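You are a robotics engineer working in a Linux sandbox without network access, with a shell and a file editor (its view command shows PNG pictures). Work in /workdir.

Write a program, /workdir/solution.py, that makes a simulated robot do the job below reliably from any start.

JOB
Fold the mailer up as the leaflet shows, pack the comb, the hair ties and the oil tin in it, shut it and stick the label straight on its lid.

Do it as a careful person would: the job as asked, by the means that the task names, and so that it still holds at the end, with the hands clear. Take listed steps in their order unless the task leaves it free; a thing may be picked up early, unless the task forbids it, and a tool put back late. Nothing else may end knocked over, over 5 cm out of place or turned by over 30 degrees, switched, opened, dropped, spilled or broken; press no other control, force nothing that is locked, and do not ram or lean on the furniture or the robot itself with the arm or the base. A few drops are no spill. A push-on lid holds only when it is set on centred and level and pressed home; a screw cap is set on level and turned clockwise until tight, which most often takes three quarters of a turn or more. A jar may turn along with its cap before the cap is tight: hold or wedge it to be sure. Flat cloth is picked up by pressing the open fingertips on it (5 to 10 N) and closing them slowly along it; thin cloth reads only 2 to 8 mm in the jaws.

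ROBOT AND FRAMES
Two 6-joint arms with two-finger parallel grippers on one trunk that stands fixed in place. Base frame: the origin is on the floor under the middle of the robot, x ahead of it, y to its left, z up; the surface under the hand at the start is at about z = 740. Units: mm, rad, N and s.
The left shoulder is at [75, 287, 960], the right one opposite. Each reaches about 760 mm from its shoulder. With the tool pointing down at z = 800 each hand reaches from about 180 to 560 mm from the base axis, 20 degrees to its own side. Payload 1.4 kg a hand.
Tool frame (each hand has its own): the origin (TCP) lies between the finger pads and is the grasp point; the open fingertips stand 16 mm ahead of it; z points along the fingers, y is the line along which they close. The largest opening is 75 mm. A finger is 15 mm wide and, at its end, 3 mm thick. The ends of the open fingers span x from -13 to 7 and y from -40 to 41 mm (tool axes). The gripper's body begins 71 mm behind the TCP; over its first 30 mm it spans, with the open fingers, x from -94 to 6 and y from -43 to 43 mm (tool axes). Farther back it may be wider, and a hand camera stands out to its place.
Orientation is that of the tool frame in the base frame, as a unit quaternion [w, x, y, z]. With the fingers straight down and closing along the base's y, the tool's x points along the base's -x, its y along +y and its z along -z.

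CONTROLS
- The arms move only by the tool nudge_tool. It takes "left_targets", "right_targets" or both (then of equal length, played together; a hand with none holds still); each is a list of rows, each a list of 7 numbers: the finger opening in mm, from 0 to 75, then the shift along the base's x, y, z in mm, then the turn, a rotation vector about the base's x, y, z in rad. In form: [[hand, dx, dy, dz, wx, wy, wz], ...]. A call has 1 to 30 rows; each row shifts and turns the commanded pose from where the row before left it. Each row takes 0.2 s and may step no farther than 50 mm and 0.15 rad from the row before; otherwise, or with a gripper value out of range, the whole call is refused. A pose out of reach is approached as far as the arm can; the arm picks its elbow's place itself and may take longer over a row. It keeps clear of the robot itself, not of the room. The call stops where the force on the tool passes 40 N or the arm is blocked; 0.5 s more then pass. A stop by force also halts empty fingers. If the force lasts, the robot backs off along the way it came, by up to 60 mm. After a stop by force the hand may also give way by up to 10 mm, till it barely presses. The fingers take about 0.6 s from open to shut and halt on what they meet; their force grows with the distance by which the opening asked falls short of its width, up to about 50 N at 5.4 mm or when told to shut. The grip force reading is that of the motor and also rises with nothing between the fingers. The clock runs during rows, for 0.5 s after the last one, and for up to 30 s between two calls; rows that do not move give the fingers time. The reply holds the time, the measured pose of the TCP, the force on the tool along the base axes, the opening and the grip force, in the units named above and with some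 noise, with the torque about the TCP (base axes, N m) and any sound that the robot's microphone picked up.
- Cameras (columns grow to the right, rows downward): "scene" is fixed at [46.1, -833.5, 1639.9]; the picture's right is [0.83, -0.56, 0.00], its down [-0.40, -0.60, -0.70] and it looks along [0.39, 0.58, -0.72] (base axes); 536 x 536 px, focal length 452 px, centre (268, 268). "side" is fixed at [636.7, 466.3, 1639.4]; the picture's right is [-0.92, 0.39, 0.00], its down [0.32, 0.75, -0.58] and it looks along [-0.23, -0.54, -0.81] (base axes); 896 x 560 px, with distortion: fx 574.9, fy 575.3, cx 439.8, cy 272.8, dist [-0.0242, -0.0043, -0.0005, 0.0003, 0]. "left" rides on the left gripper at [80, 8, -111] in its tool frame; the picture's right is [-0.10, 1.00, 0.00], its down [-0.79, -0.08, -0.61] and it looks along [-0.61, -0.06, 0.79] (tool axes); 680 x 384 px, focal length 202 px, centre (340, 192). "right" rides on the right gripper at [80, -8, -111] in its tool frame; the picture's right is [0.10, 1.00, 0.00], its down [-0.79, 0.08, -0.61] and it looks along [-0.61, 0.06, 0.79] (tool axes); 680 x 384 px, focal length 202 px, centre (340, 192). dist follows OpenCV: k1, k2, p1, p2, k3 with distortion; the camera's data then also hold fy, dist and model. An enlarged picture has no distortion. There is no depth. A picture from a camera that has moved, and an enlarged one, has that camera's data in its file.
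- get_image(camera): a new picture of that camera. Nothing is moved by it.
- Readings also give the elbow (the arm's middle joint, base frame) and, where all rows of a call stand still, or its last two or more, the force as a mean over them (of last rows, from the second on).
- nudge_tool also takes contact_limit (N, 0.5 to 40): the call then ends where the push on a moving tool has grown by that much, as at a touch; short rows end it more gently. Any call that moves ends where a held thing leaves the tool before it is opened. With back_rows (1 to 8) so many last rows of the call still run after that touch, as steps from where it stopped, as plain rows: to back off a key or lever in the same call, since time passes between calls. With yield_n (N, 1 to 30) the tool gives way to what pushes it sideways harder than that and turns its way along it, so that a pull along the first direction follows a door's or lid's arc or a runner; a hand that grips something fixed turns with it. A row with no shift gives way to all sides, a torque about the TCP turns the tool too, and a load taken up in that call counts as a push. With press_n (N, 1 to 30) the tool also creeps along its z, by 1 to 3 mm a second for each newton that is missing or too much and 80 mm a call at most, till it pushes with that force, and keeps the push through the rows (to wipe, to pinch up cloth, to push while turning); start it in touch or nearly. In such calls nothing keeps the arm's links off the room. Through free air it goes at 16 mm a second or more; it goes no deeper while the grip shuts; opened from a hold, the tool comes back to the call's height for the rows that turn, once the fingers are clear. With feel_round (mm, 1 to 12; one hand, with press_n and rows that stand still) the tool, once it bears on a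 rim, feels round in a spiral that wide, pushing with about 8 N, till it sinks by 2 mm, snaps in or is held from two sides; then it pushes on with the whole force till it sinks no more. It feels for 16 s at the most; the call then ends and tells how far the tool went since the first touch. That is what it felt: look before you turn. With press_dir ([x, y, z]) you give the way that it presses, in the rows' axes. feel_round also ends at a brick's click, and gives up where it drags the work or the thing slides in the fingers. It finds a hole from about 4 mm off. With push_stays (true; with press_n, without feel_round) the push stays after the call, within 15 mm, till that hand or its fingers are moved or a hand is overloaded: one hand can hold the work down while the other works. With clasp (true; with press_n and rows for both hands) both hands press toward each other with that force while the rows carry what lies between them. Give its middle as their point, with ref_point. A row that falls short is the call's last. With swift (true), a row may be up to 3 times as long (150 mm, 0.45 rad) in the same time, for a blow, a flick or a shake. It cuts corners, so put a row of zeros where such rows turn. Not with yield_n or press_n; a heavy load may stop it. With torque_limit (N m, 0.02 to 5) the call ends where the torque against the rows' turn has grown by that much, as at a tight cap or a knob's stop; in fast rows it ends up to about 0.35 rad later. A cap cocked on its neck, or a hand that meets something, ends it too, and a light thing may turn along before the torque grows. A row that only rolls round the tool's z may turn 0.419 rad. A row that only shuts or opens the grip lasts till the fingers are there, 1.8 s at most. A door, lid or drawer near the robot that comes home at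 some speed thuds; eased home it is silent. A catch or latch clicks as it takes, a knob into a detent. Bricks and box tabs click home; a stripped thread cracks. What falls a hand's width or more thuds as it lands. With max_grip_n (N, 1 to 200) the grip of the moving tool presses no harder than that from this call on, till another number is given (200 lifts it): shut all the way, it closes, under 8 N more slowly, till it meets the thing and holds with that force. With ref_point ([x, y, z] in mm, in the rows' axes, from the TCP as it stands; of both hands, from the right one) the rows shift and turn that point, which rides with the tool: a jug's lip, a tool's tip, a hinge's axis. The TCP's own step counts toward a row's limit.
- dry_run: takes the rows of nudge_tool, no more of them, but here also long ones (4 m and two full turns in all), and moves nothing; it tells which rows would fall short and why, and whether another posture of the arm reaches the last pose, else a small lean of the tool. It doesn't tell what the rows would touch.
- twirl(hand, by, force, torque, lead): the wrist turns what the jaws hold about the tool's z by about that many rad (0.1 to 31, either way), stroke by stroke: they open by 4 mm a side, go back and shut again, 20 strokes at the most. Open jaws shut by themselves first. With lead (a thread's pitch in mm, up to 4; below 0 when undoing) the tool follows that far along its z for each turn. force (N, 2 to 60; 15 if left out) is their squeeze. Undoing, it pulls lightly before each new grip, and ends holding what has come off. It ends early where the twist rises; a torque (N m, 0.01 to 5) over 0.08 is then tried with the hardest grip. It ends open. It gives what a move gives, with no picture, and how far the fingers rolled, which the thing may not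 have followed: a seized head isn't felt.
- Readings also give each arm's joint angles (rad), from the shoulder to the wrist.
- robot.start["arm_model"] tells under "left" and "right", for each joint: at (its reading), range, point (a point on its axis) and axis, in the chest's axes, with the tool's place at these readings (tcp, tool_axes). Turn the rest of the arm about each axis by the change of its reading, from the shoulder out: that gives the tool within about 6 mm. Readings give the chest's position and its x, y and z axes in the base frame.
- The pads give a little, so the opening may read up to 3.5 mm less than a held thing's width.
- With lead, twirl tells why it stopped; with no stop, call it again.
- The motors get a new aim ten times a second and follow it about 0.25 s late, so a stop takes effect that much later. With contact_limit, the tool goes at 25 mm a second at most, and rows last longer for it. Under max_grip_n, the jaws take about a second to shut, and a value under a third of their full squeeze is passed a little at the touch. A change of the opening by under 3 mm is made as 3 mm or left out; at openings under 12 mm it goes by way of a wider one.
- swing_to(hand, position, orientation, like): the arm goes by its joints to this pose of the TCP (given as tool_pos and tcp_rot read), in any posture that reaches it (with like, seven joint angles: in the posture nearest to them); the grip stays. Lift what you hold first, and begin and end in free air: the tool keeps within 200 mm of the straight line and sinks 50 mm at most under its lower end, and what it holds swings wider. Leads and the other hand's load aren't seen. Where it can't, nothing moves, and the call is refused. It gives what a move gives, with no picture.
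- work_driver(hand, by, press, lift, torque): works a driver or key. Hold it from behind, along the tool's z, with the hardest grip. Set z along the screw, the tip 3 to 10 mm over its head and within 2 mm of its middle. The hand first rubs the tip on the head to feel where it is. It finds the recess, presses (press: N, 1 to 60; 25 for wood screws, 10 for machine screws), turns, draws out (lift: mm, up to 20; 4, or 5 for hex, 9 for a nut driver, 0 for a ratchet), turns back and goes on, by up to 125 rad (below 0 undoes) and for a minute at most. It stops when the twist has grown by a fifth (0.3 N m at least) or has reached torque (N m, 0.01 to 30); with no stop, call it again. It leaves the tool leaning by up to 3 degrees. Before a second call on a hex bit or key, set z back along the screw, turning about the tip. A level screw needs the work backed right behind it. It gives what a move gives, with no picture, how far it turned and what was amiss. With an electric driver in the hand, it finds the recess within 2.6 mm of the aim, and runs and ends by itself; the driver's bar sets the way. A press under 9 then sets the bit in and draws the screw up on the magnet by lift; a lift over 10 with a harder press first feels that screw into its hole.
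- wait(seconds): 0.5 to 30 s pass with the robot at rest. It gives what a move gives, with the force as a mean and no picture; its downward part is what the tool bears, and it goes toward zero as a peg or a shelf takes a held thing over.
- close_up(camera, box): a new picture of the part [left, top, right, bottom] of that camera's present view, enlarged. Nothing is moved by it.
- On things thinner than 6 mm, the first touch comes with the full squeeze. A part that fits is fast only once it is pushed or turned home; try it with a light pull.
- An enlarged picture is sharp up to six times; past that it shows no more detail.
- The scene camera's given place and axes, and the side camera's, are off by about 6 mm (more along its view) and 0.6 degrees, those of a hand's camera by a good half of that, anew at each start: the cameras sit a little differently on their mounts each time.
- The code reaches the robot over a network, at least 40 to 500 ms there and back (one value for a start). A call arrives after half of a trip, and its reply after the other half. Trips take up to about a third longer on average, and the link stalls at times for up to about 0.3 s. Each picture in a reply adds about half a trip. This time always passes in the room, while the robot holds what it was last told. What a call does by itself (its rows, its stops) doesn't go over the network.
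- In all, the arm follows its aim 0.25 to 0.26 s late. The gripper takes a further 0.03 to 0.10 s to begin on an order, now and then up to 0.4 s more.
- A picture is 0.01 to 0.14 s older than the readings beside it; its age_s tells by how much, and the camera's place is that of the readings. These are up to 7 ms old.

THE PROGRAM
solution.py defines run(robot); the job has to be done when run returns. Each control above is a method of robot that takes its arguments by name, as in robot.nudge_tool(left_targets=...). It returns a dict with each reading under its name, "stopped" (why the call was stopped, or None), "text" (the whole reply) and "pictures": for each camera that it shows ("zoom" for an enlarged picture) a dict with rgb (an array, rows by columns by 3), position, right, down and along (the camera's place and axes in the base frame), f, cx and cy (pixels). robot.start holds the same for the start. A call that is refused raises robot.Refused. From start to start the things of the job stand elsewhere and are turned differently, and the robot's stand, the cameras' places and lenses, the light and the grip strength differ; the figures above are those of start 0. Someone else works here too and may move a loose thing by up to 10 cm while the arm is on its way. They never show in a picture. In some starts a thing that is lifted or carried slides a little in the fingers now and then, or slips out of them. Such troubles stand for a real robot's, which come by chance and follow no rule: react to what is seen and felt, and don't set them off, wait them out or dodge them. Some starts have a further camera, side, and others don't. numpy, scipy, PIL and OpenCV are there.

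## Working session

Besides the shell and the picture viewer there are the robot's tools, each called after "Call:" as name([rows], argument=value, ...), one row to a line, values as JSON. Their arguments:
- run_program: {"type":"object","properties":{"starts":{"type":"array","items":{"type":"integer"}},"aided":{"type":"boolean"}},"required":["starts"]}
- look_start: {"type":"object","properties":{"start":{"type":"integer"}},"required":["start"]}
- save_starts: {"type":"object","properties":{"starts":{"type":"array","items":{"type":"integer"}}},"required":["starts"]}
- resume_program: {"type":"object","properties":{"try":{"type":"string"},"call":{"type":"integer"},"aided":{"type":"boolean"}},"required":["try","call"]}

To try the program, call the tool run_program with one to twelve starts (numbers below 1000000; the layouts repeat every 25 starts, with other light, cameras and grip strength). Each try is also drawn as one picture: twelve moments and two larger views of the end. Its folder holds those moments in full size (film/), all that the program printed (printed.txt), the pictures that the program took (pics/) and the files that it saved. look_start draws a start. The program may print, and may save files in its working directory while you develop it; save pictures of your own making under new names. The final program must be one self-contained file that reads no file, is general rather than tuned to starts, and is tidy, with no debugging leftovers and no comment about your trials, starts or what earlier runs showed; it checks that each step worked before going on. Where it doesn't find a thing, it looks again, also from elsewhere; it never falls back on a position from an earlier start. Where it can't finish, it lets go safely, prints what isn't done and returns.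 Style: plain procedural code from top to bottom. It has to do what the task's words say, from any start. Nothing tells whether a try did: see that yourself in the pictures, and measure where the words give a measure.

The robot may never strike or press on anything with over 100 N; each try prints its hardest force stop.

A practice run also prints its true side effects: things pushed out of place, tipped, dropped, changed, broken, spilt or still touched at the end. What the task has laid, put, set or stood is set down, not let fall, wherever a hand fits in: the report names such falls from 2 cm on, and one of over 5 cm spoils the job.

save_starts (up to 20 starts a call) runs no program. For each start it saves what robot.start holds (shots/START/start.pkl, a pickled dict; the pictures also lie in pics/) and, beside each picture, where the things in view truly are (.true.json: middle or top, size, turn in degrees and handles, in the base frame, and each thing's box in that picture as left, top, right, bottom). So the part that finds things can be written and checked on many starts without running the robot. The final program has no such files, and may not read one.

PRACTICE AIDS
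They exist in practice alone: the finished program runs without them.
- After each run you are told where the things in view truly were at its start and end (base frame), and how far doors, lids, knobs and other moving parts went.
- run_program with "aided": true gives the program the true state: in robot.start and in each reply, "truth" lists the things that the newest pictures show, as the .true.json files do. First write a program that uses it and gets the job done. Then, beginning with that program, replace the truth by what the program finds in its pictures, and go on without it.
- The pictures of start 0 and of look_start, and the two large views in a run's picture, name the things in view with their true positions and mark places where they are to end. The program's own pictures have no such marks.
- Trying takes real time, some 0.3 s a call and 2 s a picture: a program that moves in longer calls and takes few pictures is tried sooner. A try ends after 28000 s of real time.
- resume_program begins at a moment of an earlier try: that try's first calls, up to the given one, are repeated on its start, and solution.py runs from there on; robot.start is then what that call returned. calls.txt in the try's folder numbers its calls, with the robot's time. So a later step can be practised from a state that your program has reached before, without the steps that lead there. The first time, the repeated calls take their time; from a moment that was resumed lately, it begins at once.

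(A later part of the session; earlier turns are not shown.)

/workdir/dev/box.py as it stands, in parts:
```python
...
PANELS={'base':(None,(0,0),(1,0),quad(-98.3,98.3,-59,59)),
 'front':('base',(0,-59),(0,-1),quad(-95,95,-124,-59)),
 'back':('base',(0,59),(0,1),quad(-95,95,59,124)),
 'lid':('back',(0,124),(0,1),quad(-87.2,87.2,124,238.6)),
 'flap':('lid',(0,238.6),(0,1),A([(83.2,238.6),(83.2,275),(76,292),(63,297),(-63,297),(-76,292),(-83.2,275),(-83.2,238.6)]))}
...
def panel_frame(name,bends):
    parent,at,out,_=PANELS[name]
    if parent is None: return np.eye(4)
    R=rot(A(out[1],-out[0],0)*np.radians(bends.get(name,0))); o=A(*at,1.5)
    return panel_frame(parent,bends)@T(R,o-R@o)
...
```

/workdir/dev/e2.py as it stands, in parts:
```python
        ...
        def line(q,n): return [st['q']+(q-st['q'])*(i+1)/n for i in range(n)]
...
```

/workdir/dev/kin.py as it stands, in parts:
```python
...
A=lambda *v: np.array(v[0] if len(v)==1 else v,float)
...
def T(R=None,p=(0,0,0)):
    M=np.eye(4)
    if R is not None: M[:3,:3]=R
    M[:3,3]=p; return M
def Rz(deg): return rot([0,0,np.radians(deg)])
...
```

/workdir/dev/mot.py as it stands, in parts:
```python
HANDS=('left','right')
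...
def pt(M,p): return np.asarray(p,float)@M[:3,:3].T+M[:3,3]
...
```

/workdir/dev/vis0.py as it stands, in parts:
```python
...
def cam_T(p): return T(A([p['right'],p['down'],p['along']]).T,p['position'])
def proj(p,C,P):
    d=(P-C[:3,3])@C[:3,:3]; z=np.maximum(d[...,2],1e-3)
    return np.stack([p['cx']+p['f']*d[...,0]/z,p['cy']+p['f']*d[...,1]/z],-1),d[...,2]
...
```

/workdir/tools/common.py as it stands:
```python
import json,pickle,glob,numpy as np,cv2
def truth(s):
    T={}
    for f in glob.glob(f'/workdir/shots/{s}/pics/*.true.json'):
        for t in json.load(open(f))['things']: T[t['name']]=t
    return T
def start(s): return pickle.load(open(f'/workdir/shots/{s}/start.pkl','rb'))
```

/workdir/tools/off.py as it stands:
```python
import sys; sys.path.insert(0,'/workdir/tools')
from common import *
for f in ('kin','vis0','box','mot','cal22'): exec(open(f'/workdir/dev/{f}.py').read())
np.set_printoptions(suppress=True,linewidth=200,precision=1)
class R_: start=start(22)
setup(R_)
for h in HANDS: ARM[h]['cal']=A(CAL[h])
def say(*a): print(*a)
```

Call:
run_program(starts=[0,3,9,13], aided=true)

```text
start 0: the program ran to its end; ended at 85 s after 40 calls; force stops 0; side effects: none; picture: runs/071_start0/film.png
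truly, at the start (base frame, mm): mailer middle [277.0, -119.0, 741.0], turned -109.0 degrees; comb middle [609.0, -22.0, 748.0], turned -86.0 degrees; mailer inside top [281.0, -120.0, 743.0], turned -109.0 degrees; hair ties middle [272.0, 241.0, 748.0], turned -31.0 degrees; oil tin middle [508.0, 249.0, 749.0], turned 157.0 degrees; label middle [472.0, -350.0, 815.0], turned -115.0 degrees; mailer back wall middle [363.0, -149.0, 741.0], turned to -0.0 degrees (shut 90.0, open 0.0); mailer left front ear middle [231.0, 25.0, 741.0], turned to -0.0 degrees (shut 90.0, open 0.0); mailer left inner wall middle [343.0, 72.0, 741.0], turned to 0.0 degrees (shut 90.0, open 0.0); mailer left wall top middle [332.0, 39.0, 741.0], turned to 0.0 degrees (shut 90.0, open 0.0); mailer left outer wall middle [320.0, 5.0, 741.0], turned to -0.0 degrees (shut 90.0, open 0.0); mailer front wall middle [191.0, -89.0, 741.0], turned to 0.0 degrees (shut 90.0, open 0.0); mailer right back ear middle [322.0, -263.0, 741.0], turned to 0.0 degrees (shut 90.0, open 0.0); mailer right outer wall middle [234.0, -243.0, 741.0], turned to -0.0 degrees (shut 90.0, open 0.0); mailer left back ear middle [402.0, -34.0, 741.0], turned to 0.0 degrees (shut 90.0, open 0.0); mailer lid middle [448.0, -178.0, 741.0], turned to -0.0 degrees (shut 90.0, open 0.0)
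truly, at the end (base frame, mm): mailer middle [277.0, -119.0, 741.0], turned -109.0 degrees; comb middle [609.0, -22.0, 748.0], turned -86.0 degrees; mailer inside top [281.0, -120.0, 743.0], turned -109.0 degrees; hair ties middle [272.0, 241.0, 748.0], turned -31.0 degrees; oil tin middle [508.0, 249.0, 749.0], turned 157.0 degrees; label middle [472.0, -350.0, 815.0], turned -115.0 degrees; mailer right back ear middle [322.0, -263.0, 741.0], turned to 0.0 degrees (shut 90.0, open 0.0); mailer right wall top middle [222.0, -277.0, 741.0], turned to 0.0 degrees (shut 90.0, open 0.0); mailer right inner wall middle [211.0, -310.0, 741.0], turned to 0.0 degrees (shut 90.0, open 0.0); mailer right outer wall middle [234.0, -243.0, 741.0], turned to -0.0 degrees (shut 90.0, open 0.0); mailer right lid wing middle [412.0, -284.0, 741.0], turned to 0.0 degrees (shut 90.0, open 0.0); mailer right front ear middle [152.0, -204.0, 741.0], turned to -0.0 degrees (shut 90.0, open 0.0); mailer back wall middle [363.0, -149.0, 741.0], turned to -0.0 degrees (shut 90.0, open 0.0); mailer lid middle [448.0, -178.0, 741.0], turned to -0.0 degrees (shut 90.0, open 0.0); label feeder middle [510.0, -368.0, 777.0], turned -115.0 degrees; mailer front wall middle [191.0, -89.0, 741.0], turned to 0.0 degrees (shut 90.0, open 0.0)
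truly, parts that move: mailer back wall turns from 90 (shut) to 0 (open) degrees: -0 at the start, -0 to -0 on the way, -0 at the end; mailer left front ear turns from 90 (shut) to 0 (open) degrees: -0 at the start, -0 to -0 on the way, -0 at the end; mailer left inner wall turns from 90 (shut) to 0 (open) degrees: 0 at the start, 0 to 0 on the way, 0 at the end; mailer left wall top turns from 90 (shut) to 0 (open) degrees: 0 at the start, 0 to 0 on the way, 0 at the end; mailer left outer wall turns from 90 (shut) to 0 (open) degrees: -0 at the start, -0 to -0 on the way, -0 at the end; mailer front wall turns from 90 (shut) to 0 (open) degrees: 0 at the start, 0 to 0 on the way, 0 at the end; mailer right back ear turns from 90 (shut) to 0 (open) degrees: 0 at the start, 0 to 0 on the way, 0 at the end; mailer right outer wall turns from 90 (shut) to 0 (open) degrees: -0 at the start, -0 to -0 on the way, -0 at the end

start 3: the program ran to its end; ended at 83 s after 40 calls; force stops 0; side effects: none; picture: runs/071_start3/film.png
truly, at the start (base frame, mm): mailer middle [345.0, -126.0, 741.0], turned -61.0 degrees; comb middle [359.0, 211.0, 748.0], turned -109.0 degrees; mailer inside top [349.0, -124.0, 743.0], turned -61.0 degrees; hair ties middle [512.0, 306.0, 748.0], turned -10.0 degrees; oil tin middle [543.0, 161.0, 749.0], turned -37.0 degrees; label middle [529.0, -373.0, 815.0], turned -83.0 degrees; mailer right outer wall middle [410.0, -240.0, 741.0], turned to -0.0 degrees (shut 90.0, open 0.0); mailer front wall middle [266.0, -171.0, 741.0], turned to 0.0 degrees (shut 90.0, open 0.0); mailer right front ear middle [326.0, -276.0, 741.0], turned to -0.0 degrees (shut 90.0, open 0.0); mailer right wall top middle [427.0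, -272.0, 741.0], turned to 0.0 degrees (shut 90.0, open 0.0); mailer back wall middle [425.0, -81.0, 741.0], turned to -0.0 degrees (shut 90.0, open 0.0); mailer right back ear middle [483.0, -188.0, 741.0], turned to 0.0 degrees (shut 90.0, open 0.0); mailer right inner wall middle [445.0, -302.0, 741.0], turned to 0.0 degrees (shut 90.0, open 0.0); mailer left front ear middle [207.0, -65.0, 741.0], turned to -0.0 degrees (shut 90.0, open 0.0); mailer left outer wall middle [281.0, -12.0, 741.0], turned to -0.0 degrees (shut 90.0, open 0.0); mailer left back ear middle [364.0, 24.0, 741.0], turned to 0.0 degrees (shut 90.0, open 0.0)
truly, at the end (base frame, mm): mailer middle [345.0, -126.0, 741.0], turned -61.0 degrees; comb middle [359.0, 211.0, 748.0], turned -109.0 degrees; mailer inside top [349.0, -124.0, 743.0], turned -61.0 degrees; hair ties middle [512.0, 306.0, 748.0], turned -10.0 degrees; oil tin middle [543.0, 161.0, 749.0], turned -37.0 degrees; label middle [529.0, -373.0, 815.0], turned -83.0 degrees; mailer right front ear middle [326.0, -276.0, 741.0], turned to -0.0 degrees (shut 90.0, open 0.0); mailer front wall middle [266.0, -171.0, 741.0], turned to 0.0 degrees (shut 90.0, open 0.0); mailer right outer wall middle [410.0, -240.0, 741.0], turned to -0.0 degrees (shut 90.0, open 0.0); mailer right wall top middle [427.0, -272.0, 741.0], turned to 0.0 degrees (shut 90.0, open 0.0); mailer right inner wall middle [445.0, -302.0, 741.0], turned to 0.0 degrees (shut 90.0, open 0.0); mailer right back ear middle [483.0, -188.0, 741.0], turned to 0.0 degrees (shut 90.0, open 0.0); mailer left front ear middle [207.0, -65.0, 741.0], turned to -0.0 degrees (shut 90.0, open 0.0); mailer back wall middle [425.0, -81.0, 741.0], turned to -0.0 degrees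 (shut 90.0, open 0.0); label feeder middle [572.0, -368.0, 777.0], turned -83.0 degrees; mailer left inner wall middle [246.0, 50.0, 741.0], turned to 0.0 degrees (shut 90.0, open 0.0)
truly, parts that move: mailer right outer wall turns from 90 (shut) to 0 (open) degrees: -0 at the start, -0 to -0 on the way, -0 at the end; mailer front wall turns from 90 (shut) to 0 (open) degrees: 0 at the start, 0 to 0 on the way, 0 at the end; mailer right front ear turns from 90 (shut) to 0 (open) degrees: -0 at the start, -0 to -0 on the way, -0 at the end; mailer right wall top turns from 90 (shut) to 0 (open) degrees: 0 at the start, 0 to 0 on the way, 0 at the end; mailer back wall turns from 90 (shut) to 0 (open) degrees: -0 at the start, -0 to -0 on the way, -0 at the end; mailer right back ear turns from 90 (shut) to 0 (open) degrees: 0 at the start, 0 to 0 on the way, 0 at the end; mailer right inner wall turns from 90 (shut) to 0 (open) degrees: 0 at the start, 0 to 0 on the way, 0 at the end; mailer left front ear turns from 90 (shut) to 0 (open) degrees: -0 at the start, -0 to -0 on the way, -0 at the end

start 9: the program ran to its end; ended at 84 s after 40 calls; force stops 0; side effects: none; picture: runs/071_start9/film.png
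truly, at the start (base frame, mm): mailer middle [404.0, -16.0, 741.0], turned 54.0 degrees; comb middle [534.0, 287.0, 748.0], turned 29.0 degrees; mailer inside top [401.0, -14.0, 743.0], turned 54.0 degrees; hair ties middle [685.0, 111.0, 748.0], turned -109.0 degrees; oil tin middle [349.0, 300.0, 749.0], turned -69.0 degrees; label middle [373.0, -297.0, 815.0], turned -101.0 degrees; mailer right lid wing middle [324.0, 182.0, 741.0], turned to 0.0 degrees (shut 90.0, open 0.0); mailer right back ear middle [404.0, 135.0, 741.0], turned to 0.0 degrees (shut 90.0, open 0.0); mailer left back ear middle [260.0, -60.0, 741.0], turned to 0.0 degrees (shut 90.0, open 0.0); mailer left outer wall middle [327.0, -121.0, 741.0], turned to -0.0 degrees (shut 90.0, open 0.0); mailer left wall top middle [305.0, -150.0, 741.0], turned to 0.0 degrees (shut 90.0, open 0.0); mailer lid middle [258.0, 92.0, 741.0], turned to -0.0 degrees (shut 90.0, open 0.0); mailer left inner wall middle [284.0, -179.0, 741.0], turned to 0.0 degrees (shut 90.0, open 0.0); mailer left lid wing middle [192.0, 3.0, 741.0], turned to 0.0 degrees (shut 90.0, open 0.0); mailer tuck flap middle [189.0, 143.0, 741.0], turned to -0.0 degrees (shut 90.0, open 0.0); mailer back wall middle [331.0, 39.0, 741.0], turned to -0.0 degrees (shut 90.0, open 0.0)
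truly, at the end (base frame, mm): mailer middle [404.0, -16.0, 741.0], turned 54.0 degrees; comb middle [534.0, 287.0, 748.0], turned 29.0 degrees; mailer inside top [401.0, -14.0, 743.0], turned 54.0 degrees; hair ties middle [685.0, 111.0, 748.0], turned -109.0 degrees; oil tin middle [349.0, 300.0, 749.0], turned -69.0 degrees; label middle [373.0, -297.0, 815.0], turned -101.0 degrees; label feeder middle [416.0, -305.0, 777.0], turned -101.0 degrees; mailer left inner wall middle [284.0, -179.0, 741.0], turned to 0.0 degrees (shut 90.0, open 0.0); mailer right lid wing middle [324.0, 182.0, 741.0], turned to 0.0 degrees (shut 90.0, open 0.0); mailer left wall top middle [305.0, -150.0, 741.0], turned to 0.0 degrees (shut 90.0, open 0.0); mailer left front ear middle [405.0, -167.0, 741.0], turned to -0.0 degrees (shut 90.0, open 0.0); mailer left outer wall middle [327.0, -121.0, 741.0], turned to -0.0 degrees (shut 90.0, open 0.0); mailer tuck flap middle [189.0, 143.0, 741.0], turned to -0.0 degrees (shut 90.0, open 0.0); mailer right back ear middle [404.0, 135.0, 741.0], turned to 0.0 degrees (shut 90.0, open 0.0); mailer lid middle [258.0, 92.0, 741.0], turned to -0.0 degrees (shut 90.0, open 0.0); mailer left back ear middle [260.0, -60.0, 741.0], turned to 0.0 degrees (shut 90.0, open 0.0)
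truly, parts that move: mailer right lid wing turns from 90 (shut) to 0 (open) degrees: 0 at the start, 0 to 0 on the way, 0 at the end; mailer right back ear turns from 90 (shut) to 0 (open) degrees: 0 at the start, 0 to 0 on the way, 0 at the end; mailer left back ear turns from 90 (shut) to 0 (open) degrees: 0 at the start, 0 to 0 on the way, 0 at the end; mailer left outer wall turns from 90 (shut) to 0 (open) degrees: -0 at the start, -0 to -0 on the way, -0 at the end; mailer left wall top turns from 90 (shut) to 0 (open) degrees: 0 at the start, 0 to 0 on the way, 0 at the end; mailer lid turns from 90 (shut) to 0 (open) degrees: -0 at the start, -0 to -0 on the way, -0 at the end; mailer left inner wall turns from 90 (shut) to 0 (open) degrees: 0 at the start, 0 to 0 on the way, 0 at the end; mailer left lid wing turns from 90 (shut) to 0 (open) degrees: 0 at the start, 0 to 0 on the way, 0 at the end

start 13: the program ran to its end; ended at 85 s after 40 calls; force stops 0; side effects: none; picture: runs/071_start13/film.png
truly, at the start (base frame, mm): mailer middle [308.0, 137.0, 741.0], turned -122.0 degrees; comb middle [667.0, 275.0, 748.0], turned -27.0 degrees; mailer inside top [311.0, 135.0, 743.0], turned -122.0 degrees; hair ties middle [625.0, 391.0, 748.0], turned 176.0 degrees; oil tin middle [351.0, 429.0, 749.0], turned -60.0 degrees; label middle [506.0, -213.0, 815.0], turned -126.0 degrees; mailer right outer wall middle [237.0, 26.0, 741.0], turned to -0.0 degrees (shut 90.0, open 0.0); mailer left front ear middle [297.0, 288.0, 741.0], turned to -0.0 degrees (shut 90.0, open 0.0); mailer right wall top middle [218.0, -4.0, 741.0], turned to 0.0 degrees (shut 90.0, open 0.0); mailer right back ear middle [319.0, -14.0, 741.0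], turned to 0.0 degrees (shut 90.0, open 0.0); mailer right inner wall middle [199.0, -34.0, 741.0], turned to 0.0 degrees (shut 90.0, open 0.0); mailer left wall top middle [397.0, 278.0, 741.0], turned to 0.0 degrees (shut 90.0, open 0.0); mailer left outer wall middle [378.0, 247.0, 741.0], turned to -0.0 degrees (shut 90.0, open 0.0); mailer left inner wall middle [416.0, 307.0, 741.0], turned to 0.0 degrees (shut 90.0, open 0.0); mailer right front ear middle [166.0, 83.0, 741.0], turned to -0.0 degrees (shut 90.0, open 0.0); mailer back wall middle [385.0, 88.0, 741.0], turned to -0.0 degrees (shut 90.0, open 0.0)
truly, at the end (base frame, mm): mailer middle [308.0, 137.0, 741.0], turned -122.0 degrees; comb middle [667.0, 275.0, 748.0], turned -27.0 degrees; mailer inside top [311.0, 135.0, 743.0], turned -122.0 degrees; hair ties middle [625.0, 391.0, 748.0], turned 176.0 degrees; oil tin middle [351.0, 429.0, 749.0], turned -60.0 degrees; label middle [506.0, -213.0, 815.0], turned -126.0 degrees; mailer left front ear middle [297.0, 288.0, 741.0], turned to -0.0 degrees (shut 90.0, open 0.0); mailer left wall top middle [397.0, 278.0, 741.0], turned to 0.0 degrees (shut 90.0, open 0.0); mailer left outer wall middle [378.0, 247.0, 741.0], turned to -0.0 degrees (shut 90.0, open 0.0); mailer left inner wall middle [416.0, 307.0, 741.0], turned to 0.0 degrees (shut 90.0, open 0.0); mailer front wall middle [231.0, 186.0, 741.0], turned to 0.0 degrees (shut 90.0, open 0.0); mailer left back ear middle [449.0, 191.0, 741.0], turned to 0.0 degrees (shut 90.0, open 0.0); label feeder middle [540.0, -238.0, 777.0], turned -126.0 degrees; mailer back wall middle [385.0, 88.0, 741.0], turned to -0.0 degrees (shut 90.0, open 0.0); mailer right lid wing middle [401.0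, -55.0, 741.0], turned to 0.0 degrees (shut 90.0, open 0.0); mailer right front ear middle [166.0, 83.0, 741.0], turned to -0.0 degrees (shut 90.0, open 0.0)
truly, parts that move: mailer right outer wall turns from 90 (shut) to 0 (open) degrees: -0 at the start, -0 to -0 on the way, -0 at the end; mailer left front ear turns from 90 (shut) to 0 (open) degrees: -0 at the start, -0 to -0 on the way, -0 at the end; mailer right wall top turns from 90 (shut) to 0 (open) degrees: 0 at the start, 0 to 0 on the way, 0 at the end; mailer right back ear turns from 90 (shut) to 0 (open) degrees: 0 at the start, 0 to 0 on the way, 0 at the end; mailer right inner wall turns from 90 (shut) to 0 (open) degrees: 0 at the start, 0 to 0 on the way, 0 at the end; mailer left wall top turns from 90 (shut) to 0 (open) degrees: 0 at the start, 0 to 0 on the way, 0 at the end; mailer left outer wall turns from 90 (shut) to 0 (open) degrees: -0 at the start, -0 to -0 on the way, -0 at the end; mailer left inner wall turns from 90 (shut) to 0 (open) degrees: 0 at the start, 0 to 0 on the way, 0 at the end
```

```bash
cd /workdir; for d in $(ls -d runs/* | tail -4); do echo $d; cat $d/out.txt | cut -c1-200; done
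```

```text
runs/071_start0
0/0 t0 1798117395.3 2 /workdir/runs/071_start0 vm ['scene', 'right', 'left', 'side']
40/85 t1 85.1 2.4
runs/071_start13
0/0 t0 1798117395.3 2 /workdir/runs/071_start13 vm ['scene', 'right', 'left', 'side']
40/85 t1 86.6 2.5
runs/071_start3
0/0 t0 1798117395.3 2 /workdir/runs/071_start3 vm ['scene', 'right', 'left', 'side']
25/48 IK short left 4.6 [347.  -73.6 860. ] [51.8 69.4 23.5 86.3 90.   6.8]
40/83 t1 80.5 2.5
runs/071_start9
0/0 t0 1798117395.3 2 /workdir/runs/071_start9 vm ['scene', 'right', 'left', 'side']
40/84 t1 81.9 2.5
```

```bash
cd /workdir
cat tools/v1.py tools/mont.py; python3 - <<'E'
import pickle,cv2,numpy as np
L=pickle.load(open('runs/068_start22/log.pkl','rb'))
for i,l in enumerate(L): print(i,l['where'],[(s['cam'],cv2.imdecode(s['p']['rgb'],1).shape[:2],round(s['p']['f'])) for s in l['shots']])
ims=[cv2.imdecode(L[i]['shots'][j]['p']['rgb'],1)[...,::-1] for i,j in ((15,0),(19,0),(19,1),(21,0))]
for k,im in enumerate(ims): cv2.imwrite(f'view/t{k}.png',im)
E
python3 tools/mont.py view/a.png 2 800 view/t0.png view/t1.png view/t2.png view/t3.png
```

```text
import sys; sys.path.insert(0,'/workdir/tools')
exec(open('/workdir/dev/kin.py').read()); exec(open('/workdir/dev/vis0.py').read()); exec(open('/workdir/dev/box.py').read())
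L=pickle.load(open('/workdir/runs/068_start22/log.pkl','rb'))
if len(sys.argv)==1:
    for i,e in enumerate(L): print(i,e['where'],[(s['cam'][:2],cv2.imdecode(s['p']['rgb'],1).shape[:2],round(s['p']['f'])) for s in e['shots']],[round(np.degrees(np.linalg.norm(rvec(s['C'][:3,:3].T@s['Cq'][:3,:3]))),1) for s in e['shots']])
else:
    rows=[]
    for i in sys.argv[1:]:
        e=L[int(i)]; row=[]
        for s in e['shots']:
            im=cv2.imdecode(s['p']['rgb'],1)[...,::-1].copy(); k=380/im.shape[0]; im=cv2.resize(im,None,fx=k,fy=k,interpolation=cv2.INTER_AREA)
            row.append(im[:380])
        row=np.hstack(row); rows.append(np.pad(row,((0,0),(0,max(0,2000-row.shape[1])),(0,0)))[:,:2000])
    cv2.imwrite('/workdir/view/a.png',np.vstack(rows))
import sys,cv2,numpy as np
out=sys.argv[1]; cols=int(sys.argv[2]); w=int(sys.argv[3]); fs=sys.argv[4:]
ims=[cv2.imread(f) for f in fs]
h=max(int(round(w*i.shape[0]/i.shape[1])) for i in ims)
L=[]
for f,i in zip(fs,ims):
    r=cv2.resize(i,(w,int(round(w*i.shape[0]/i.shape[1]))),interpolation=cv2.INTER_AREA if i.shape[1]>w else cv2.INTER_CUBIC)
    c=np.zeros((h,w,3),np.uint8); c[:r.shape[0]]=r
    t=f.split('/')[-1].rsplit('.',1)[0]
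    cv2.putText(c,t,(4,16),0,0.5,(0,0,0),3);cv2.putText(c,t,(4,16),0,0.5,(0,255,255),1)
    L.append(c)
while len(L)%cols: L.append(L[0]*0)
cv2.imwrite(out,np.vstack([np.hstack(L[i:i+cols]) for i in range(0,len(L),cols)]))
0 ['steps', 'run'] [('scene', (536, 536), 1140), ('side', (563, 896), 1331), ('left', (384, 680), 315), ('right', (384, 680), 450)]
1 ['raise_front', 'steps'] [('scene', (536, 536), 1164), ('side', (563, 896), 1302), ('left', (384, 680), 278), ('right', (384, 680), 510)]
2 ['raise_front', 'steps'] [('scene', (536, 536), 1169), ('side', (563, 896), 1302), ('left', (384, 680), 267), ('right', (384, 680), 506)]
3 ['raise_front', 'steps'] [('scene', (536, 536), 1169), ('side', (563, 896), 1302), ('left', (384, 680), 202), ('right', (384, 680), 508)]
4 ['finish_front', 'raise_front'] [('scene', (536, 536), 1214), ('side', (563, 896), 1307), ('left', (384, 680), 202), ('right', (384, 680), 506)]
5 ['take_wall', 'raise_back'] [('scene', (536, 536), 1286), ('side', (563, 896), 1285), ('left', (384, 680), 292), ('right', (384, 680), 504)]
6 ['drag', 'raise_back'] [('scene', (536, 536), 1292), ('side', (563, 896), 1290), ('left', (384, 680), 350), ('right', (384, 680), 236)]
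7 ['raise_back', 'steps'] [('scene', (536, 536), 1292), ('side', (563, 896), 1269), ('left', (384, 680), 327), ('right', (384, 680), 244)]
8 ['raise_back', 'steps'] [('scene', (536, 536), 1274), ('side', (563, 896), 1275), ('left', (384, 680), 202), ('right', (384, 680), 220)]
9 ['raise_back', 'steps'] [('scene', (536, 536), 1268), ('side', (563, 896), 1269), ('left', (384, 680), 202), ('right', (384, 680), 202)]
10 ['finish_back', 'raise_back'] [('scene', (536, 536), 1280), ('side', (563, 896), 1275), ('left', (384, 680), 292), ('right', (384, 680), 202)]
11 ['finish_back', 'raise_back'] [('scene', (536, 536), 1274), ('side', (563, 896), 1281), ('left', (384, 680), 297), ('right', (384, 680), 222)]
12 ['finish_back', 'raise_back'] [('scene', (536, 536), 1136), ('side', (563, 896), 1160), ('left', (384, 680), 284), ('right', (384, 680), 214)]
13 ['take_wall', 'steps'] [('scene', (536, 536), 1136), ('side', (563, 896), 1160), ('left', (384, 680), 229), ('right', (384, 680), 347)]
14 ['drag', 'steps'] [('scene', (536, 536), 1136), ('side', (563, 896), 1160), ('left', (384, 680), 202), ('right', (384, 680), 349)]
15 ['fold_ear', 'steps'] [('scene', (536, 536), 1421), ('side', (563, 896), 1084), ('left', (384, 680), 202), ('right', (384, 680), 307)]
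16 ['drag', 'steps'] [('scene', (536, 536), 1421), ('side', (563, 896), 1065), ('left', (384, 680), 202), ('right', (384, 680), 304)]
17 ['fold_ear', 'steps'] [('scene', (536, 536), 1322), ('side', (563, 896), 1040), ('left', (384, 680), 202), ('right', (384, 680), 332)]
18 ['roll_side', 'steps'] [('scene', (536, 536), 1322), ('side', (563, 896), 1040), ('left', (384, 680), 202), ('right', (384, 680), 202)]
19 ['roll_side', 'steps'] [('scene', (536, 536), 1421), ('side', (563, 896), 1036), ('left', (384, 680), 202), ('right', (384, 680), 321)]
20 ['lock_side', 'roll_side'] [('scene', (536, 536), 1714), ('side', (563, 896), 1036), ('left', (384, 680), 202), ('right', (384, 680), 220)]
21 ['lock_side', 'roll_side'] [('scene', (536, 536), 1635), ('side', (563, 896), 1069), ('left', (384, 680), 218), ('right', (384, 680), 219)]
22 ['press_side', 'lock_side'] [('scene', (536, 536), 1607), ('side', (563, 896), 1065), ('left', (384, 680), 214), ('right', (384, 680), 202)]
23 ['take_wall', 'steps'] [('scene', (536, 536), 1598), ('side', (563, 896), 1084), ('left', (384, 680), 202), ('right', (384, 680), 209)]
24 ['drag', 'steps'] [('scene', (536, 536), 1626), ('side', (563, 896), 1069), ('left', (384, 680), 217), ('right', (384, 680), 202)]
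25 ['fold_ear', 'steps'] [('scene', (536, 536), 1466), ('side', (563, 896), 1221), ('left', (384, 680), 275), ('right', (384, 680), 202)]
26 ['drag', 'steps'] [('scene', (536, 536), 1466), ('side', (563, 896), 1221), ('left', (384, 680), 279), ('right', (384, 680), 202)]
27 ['fold_ear', 'steps'] [('scene', (536, 536), 1466), ('side', (563, 896), 1221), ('left', (384, 680), 279), ('right', (384, 680), 202)]
28 ['clear_wing', 'steps'] [('scene', (536, 536), 1450), ('side', (563, 896), 1211), ('left', (384, 680), 243), ('right', (384, 680), 202)]
29 ['roll_side', 'steps'] [('scene', (536, 536), 1504), ('side', (563, 896), 1206), ('left', (384, 680), 202), ('right', (384, 680), 202)]
```

View /workdir/view/a.png

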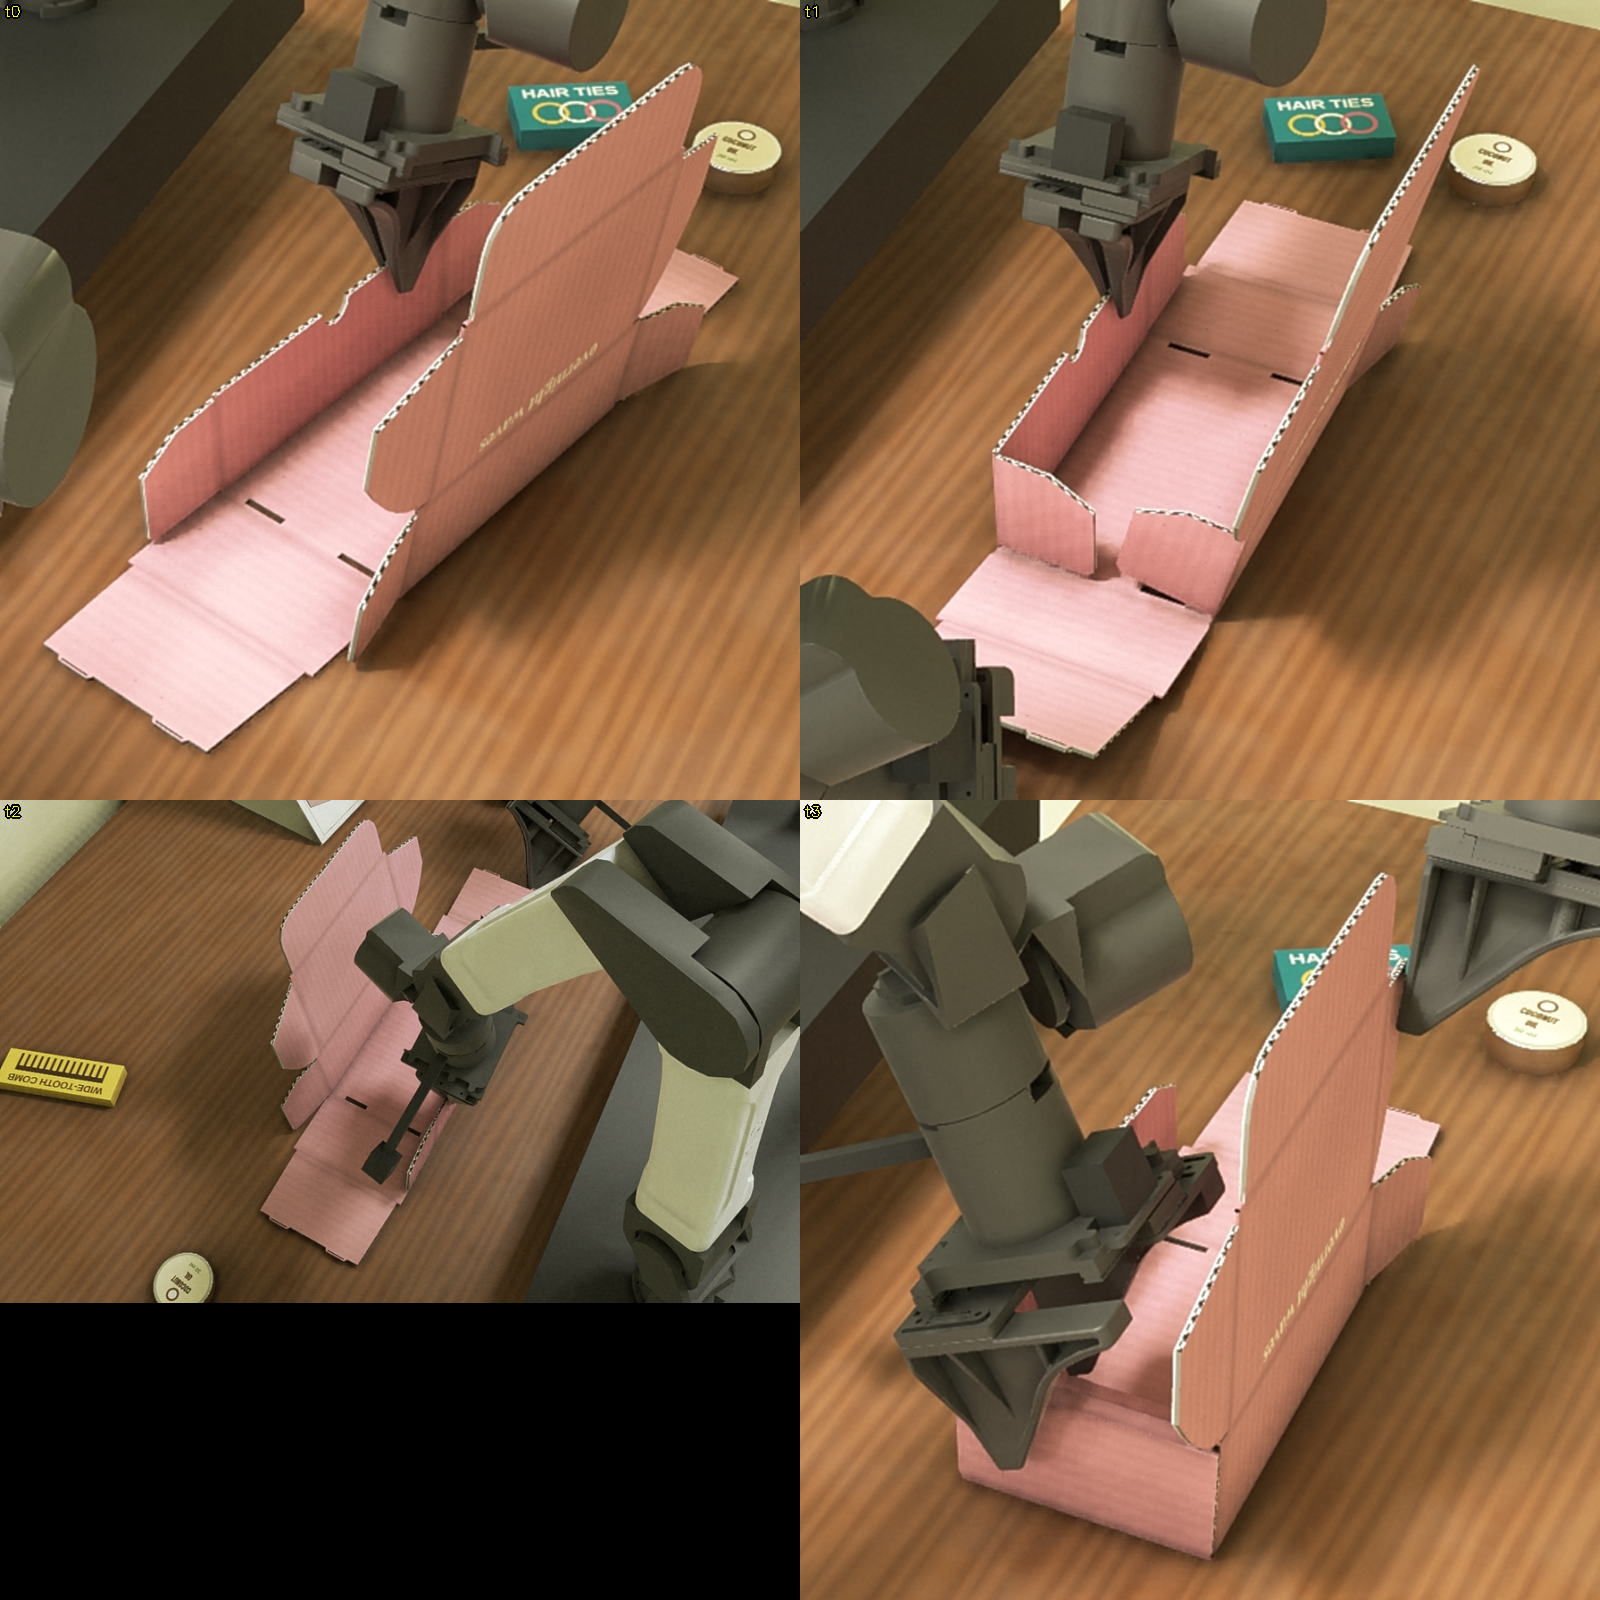

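```bash
cd /workdir && cat > tools/v3.py <<'E'
from off import *
for s in range(25):
    st=start(s); t=truth(s); o=[]
    for c in ('scene','side'):
        if c in st['pictures']:
            p=st['pictures'][c]; H,W=p['rgb'].shape[:2]; C=cam_T(p)
            def ins(P): u,z=proj(p,C,A(P)); return int(0<u[0]<W and 0<u[1]<H)
            o.append('%s %s f%d %dx%d st%s g%s'%(c[:2],C[:3,3].round(),p.get('f',0),W,H,''.join(str(ins(P)) for P in((200,-300,740),(200,400,740),(600,400,740),(600,-300,740),(430,50,980))),''.join(str(ins(t[n]['centre'])) if n in t else '?' for n in('comb','hair ties','oil tin','label'))))
    print(s,*o,[k for k in st['pictures'].get('side',{}) if k not in('rgb','position','right','down','along','f','cx','cy')] if s<2 else '')
E
cd tools && python3 v3.py
```

```text
0 sc [  46. -834. 1640.] f451 536x536 st11111 g1111 si [ 637.  466. 1639.] f574 896x560 st11011 g1111 ['fy', 'dist', 'model', 'age_s']
1 sc [ 160. -963. 1435.] f474 536x536 st11111 g1111 si [ -156. -1937.  2157.] f746 896x560 st11111 g1111 ['fy', 'dist', 'model', 'age_s']
2 sc [  177. -1016.  1469.] f477 536x536 st11111 g1111 si [   52. -1649.  1853.] f746 896x560 st11111 g1111 
3 sc [ 553. -993. 1503.] f518 536x536 st11111 g1111 si [  51.  542. 1752.] f611 896x560 st10111 g1111 
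4 sc [ 104. -903. 1414.] f565 536x536 st11111 g1111 si [ 106.  536. 1716.] f512 896x560 st11111 g1111 
5 sc [  -27. -1232.  1670.] f633 536x536 st11111 g1111 si [ 810. -939. 1489.] f506 896x560 st11111 g1111 
6 sc [  43. -882. 1376.] f477 536x536 st11111 g1111 si [ 700. -848. 1375.] f560 896x560 st11111 g1111 
7 sc [ 690. -604. 1715.] f473 536x536 st11111 g1111 si [ -87. -742. 1997.] f746 896x560 st11111 g1111 
8 sc [ 180. -877. 1481.] f602 536x536 st11111 g1111 si [ 762. -674. 1576.] f493 896x560 st11111 g1111 
9 sc [ 795. -736. 1597.] f533 536x536 st11111 g1111 si [ -21. -707. 1597.] f746 896x560 st11111 g1111 
10 sc [  102. -1122.  1877.] f708 536x536 st11111 g1111 si [ -70.  358. 1826.] f624 896x560 st10111 g1111 
11 sc [ 832. -526. 1570.] f450 536x536 st01111 g1111 si [ 1304. -1452.  2269.] f746 896x560 st11111 g1111 
12 sc [  176. -1051.  1858.] f653 536x536 st11111 g1111 si [ 770.  517. 1640.] f545 896x560 st11111 g1111 
13 sc [  57. -758. 1439.] f431 536x536 st11111 g1111 si [ -673. -1012.  1832.] f746 896x560 st11111 g1111 
14 sc [  60. -837. 1574.] f524 536x536 st11111 g1111 si [  757. -1230.  2240.] f746 896x560 st11111 g1111 
15 sc [ 244. -908. 1468.] f464 536x536 st11111 g1111 si [ 823.  584. 1698.] f552 896x560 st11111 g1111 
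16 sc [  60. -784. 1479.] f560 536x536 st11111 g1111 si [ 629.  534. 1658.] f656 896x560 st10011 g1111 
17 sc [ 317. -933. 1462.] f627 536x536 st11111 g1111 si [  305. -1522.  1932.] f746 896x560 st11111 g1111 
18 sc [  147. -1221.  1616.] f677 536x536 st11111 g1111 si [  687. -1540.  1819.] f746 896x560 st11111 g1111 
19 sc [  38. -888. 1443.] f459 536x536 st11111 g1111 si [ -221. -1477.  1828.] f746 896x560 st11111 g1111 
20 sc [  261. -1037.  1503.] f544 536x536 st11111 g1111 si [ 752.  561. 1734.] f686 896x560 st11011 g1111 
21 sc [ 615. -641. 1628.] f495 536x536 st11111 g1111 si [ 331.  560. 1628.] f542 896x560 st11111 g1111 
22 sc [ 638. -666. 1512.] f527 536x536 st11111 g1111 si [ 144.  599. 1608.] f545 896x560 st11111 g1111 
23 sc [ 247.  603. 1682.] f566 536x536 st00111 g1111 si [ 724. -575. 1676.] f529 896x560 st11111 g1111 
24 sc [ 112. -526. 1655.] f474 536x536 st11111 g1111 si [-181. -921. 2221.] f746 896x560 st11111 g1111 
```

```bash
cd /workdir && cat > tools/v4.py <<'E'
from off import *
def chroma(rgb):
    L=np.log(cv2.GaussianBlur(rgb.astype('f4'),(0,0),0.8)+4); return np.dstack([L[...,0]-L[...,1],L[...,1]-L[...,2]])
def mask(p,C,B,bends):
    m=np.zeros(p['rgb'].shape[:2],'u1')
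    for n,q in PANELS.items():
        uv,z=proj(p,C,pt(B@panel_frame(n,bends),np.c_[q[3],np.full(len(q[3]),1.5)]))
        if z.min()>10: cv2.fillPoly(m,[uv.round().astype('i4')],1)
    return m
items=[]
for s in range(25):
    st=start(s); t=truth(s)['mailer']; B=T(Rz(t['yaw']),(*t['centre'][:2],740))
    for c,p in st['pictures'].items(): items.append((0 if c in('scene','side') else 1,p,cam_T(p),B,{},12 if c in HANDS else 4))
for l in pickle.load(open('/workdir/runs/068_start22/log.pkl','rb'))[:22]:
    for e in l['shots']: items.append((2,dict(e['p'],rgb=cv2.imdecode(e['p']['rgb'],1)),e['C'],l['B'],l['bends'],8))
Hs=np.zeros((3,300,300,3)); tabs=[]
for g,p,C,B,b,er in items:
    ab=chroma(p['rgb']); m=mask(p,C,B,b); k=np.ones((2*er+1,)*2,'u1'); inn=cv2.erode(m,k)>0; out=cv2.dilate(m,k)==0
    a,bb=ab[...,0],ab[...,1]; wood=(a>0.15)&(bb>0.25)&(bb>0.8*a)&(bb<2.2*a)
    if wood.sum()<2000: continue
    t=np.median(ab[wood],0); tabs.append(t)
    for ch,mm in((2,inn),(1,out)):
        v=ab[mm]-t; h=np.histogram2d(v[:,1],v[:,0],300,[[-1,.5],[-.75,.75]])[0]; Hs[g,:,:,ch]+=h/max(1,mm.sum())
tabs=A(tabs); print(np.percentile(tabs*100,[0,5,50,95,100],axis=0))
im=np.hstack([np.clip(np.log1p(h/h.max()*3000)/8*300,0,255) for h in Hs]).astype('u1')[::-1].copy()
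for g in range(3):
    for v in np.arange(-.75,.76,.25): cv2.line(im,(g*300+int((v+.75)*200),0),(g*300+int((v+.75)*200),300),(90,60,0))
for v in np.arange(-1,.5,.25): cv2.line(im,(0,299-int((v+1)*200)),(900,299-int((v+1)*200)),(90,60,0))
cv2.imwrite('/workdir/view/a.png',cv2.resize(im,None,fx=2,fy=2))
E
cd tools && python3 v4.py
```

```text
[[23.3 32.2]
 [25.4 35.2]
 [32.1 45.4]
 [38.  51.1]
 [40.  55.2]]
```

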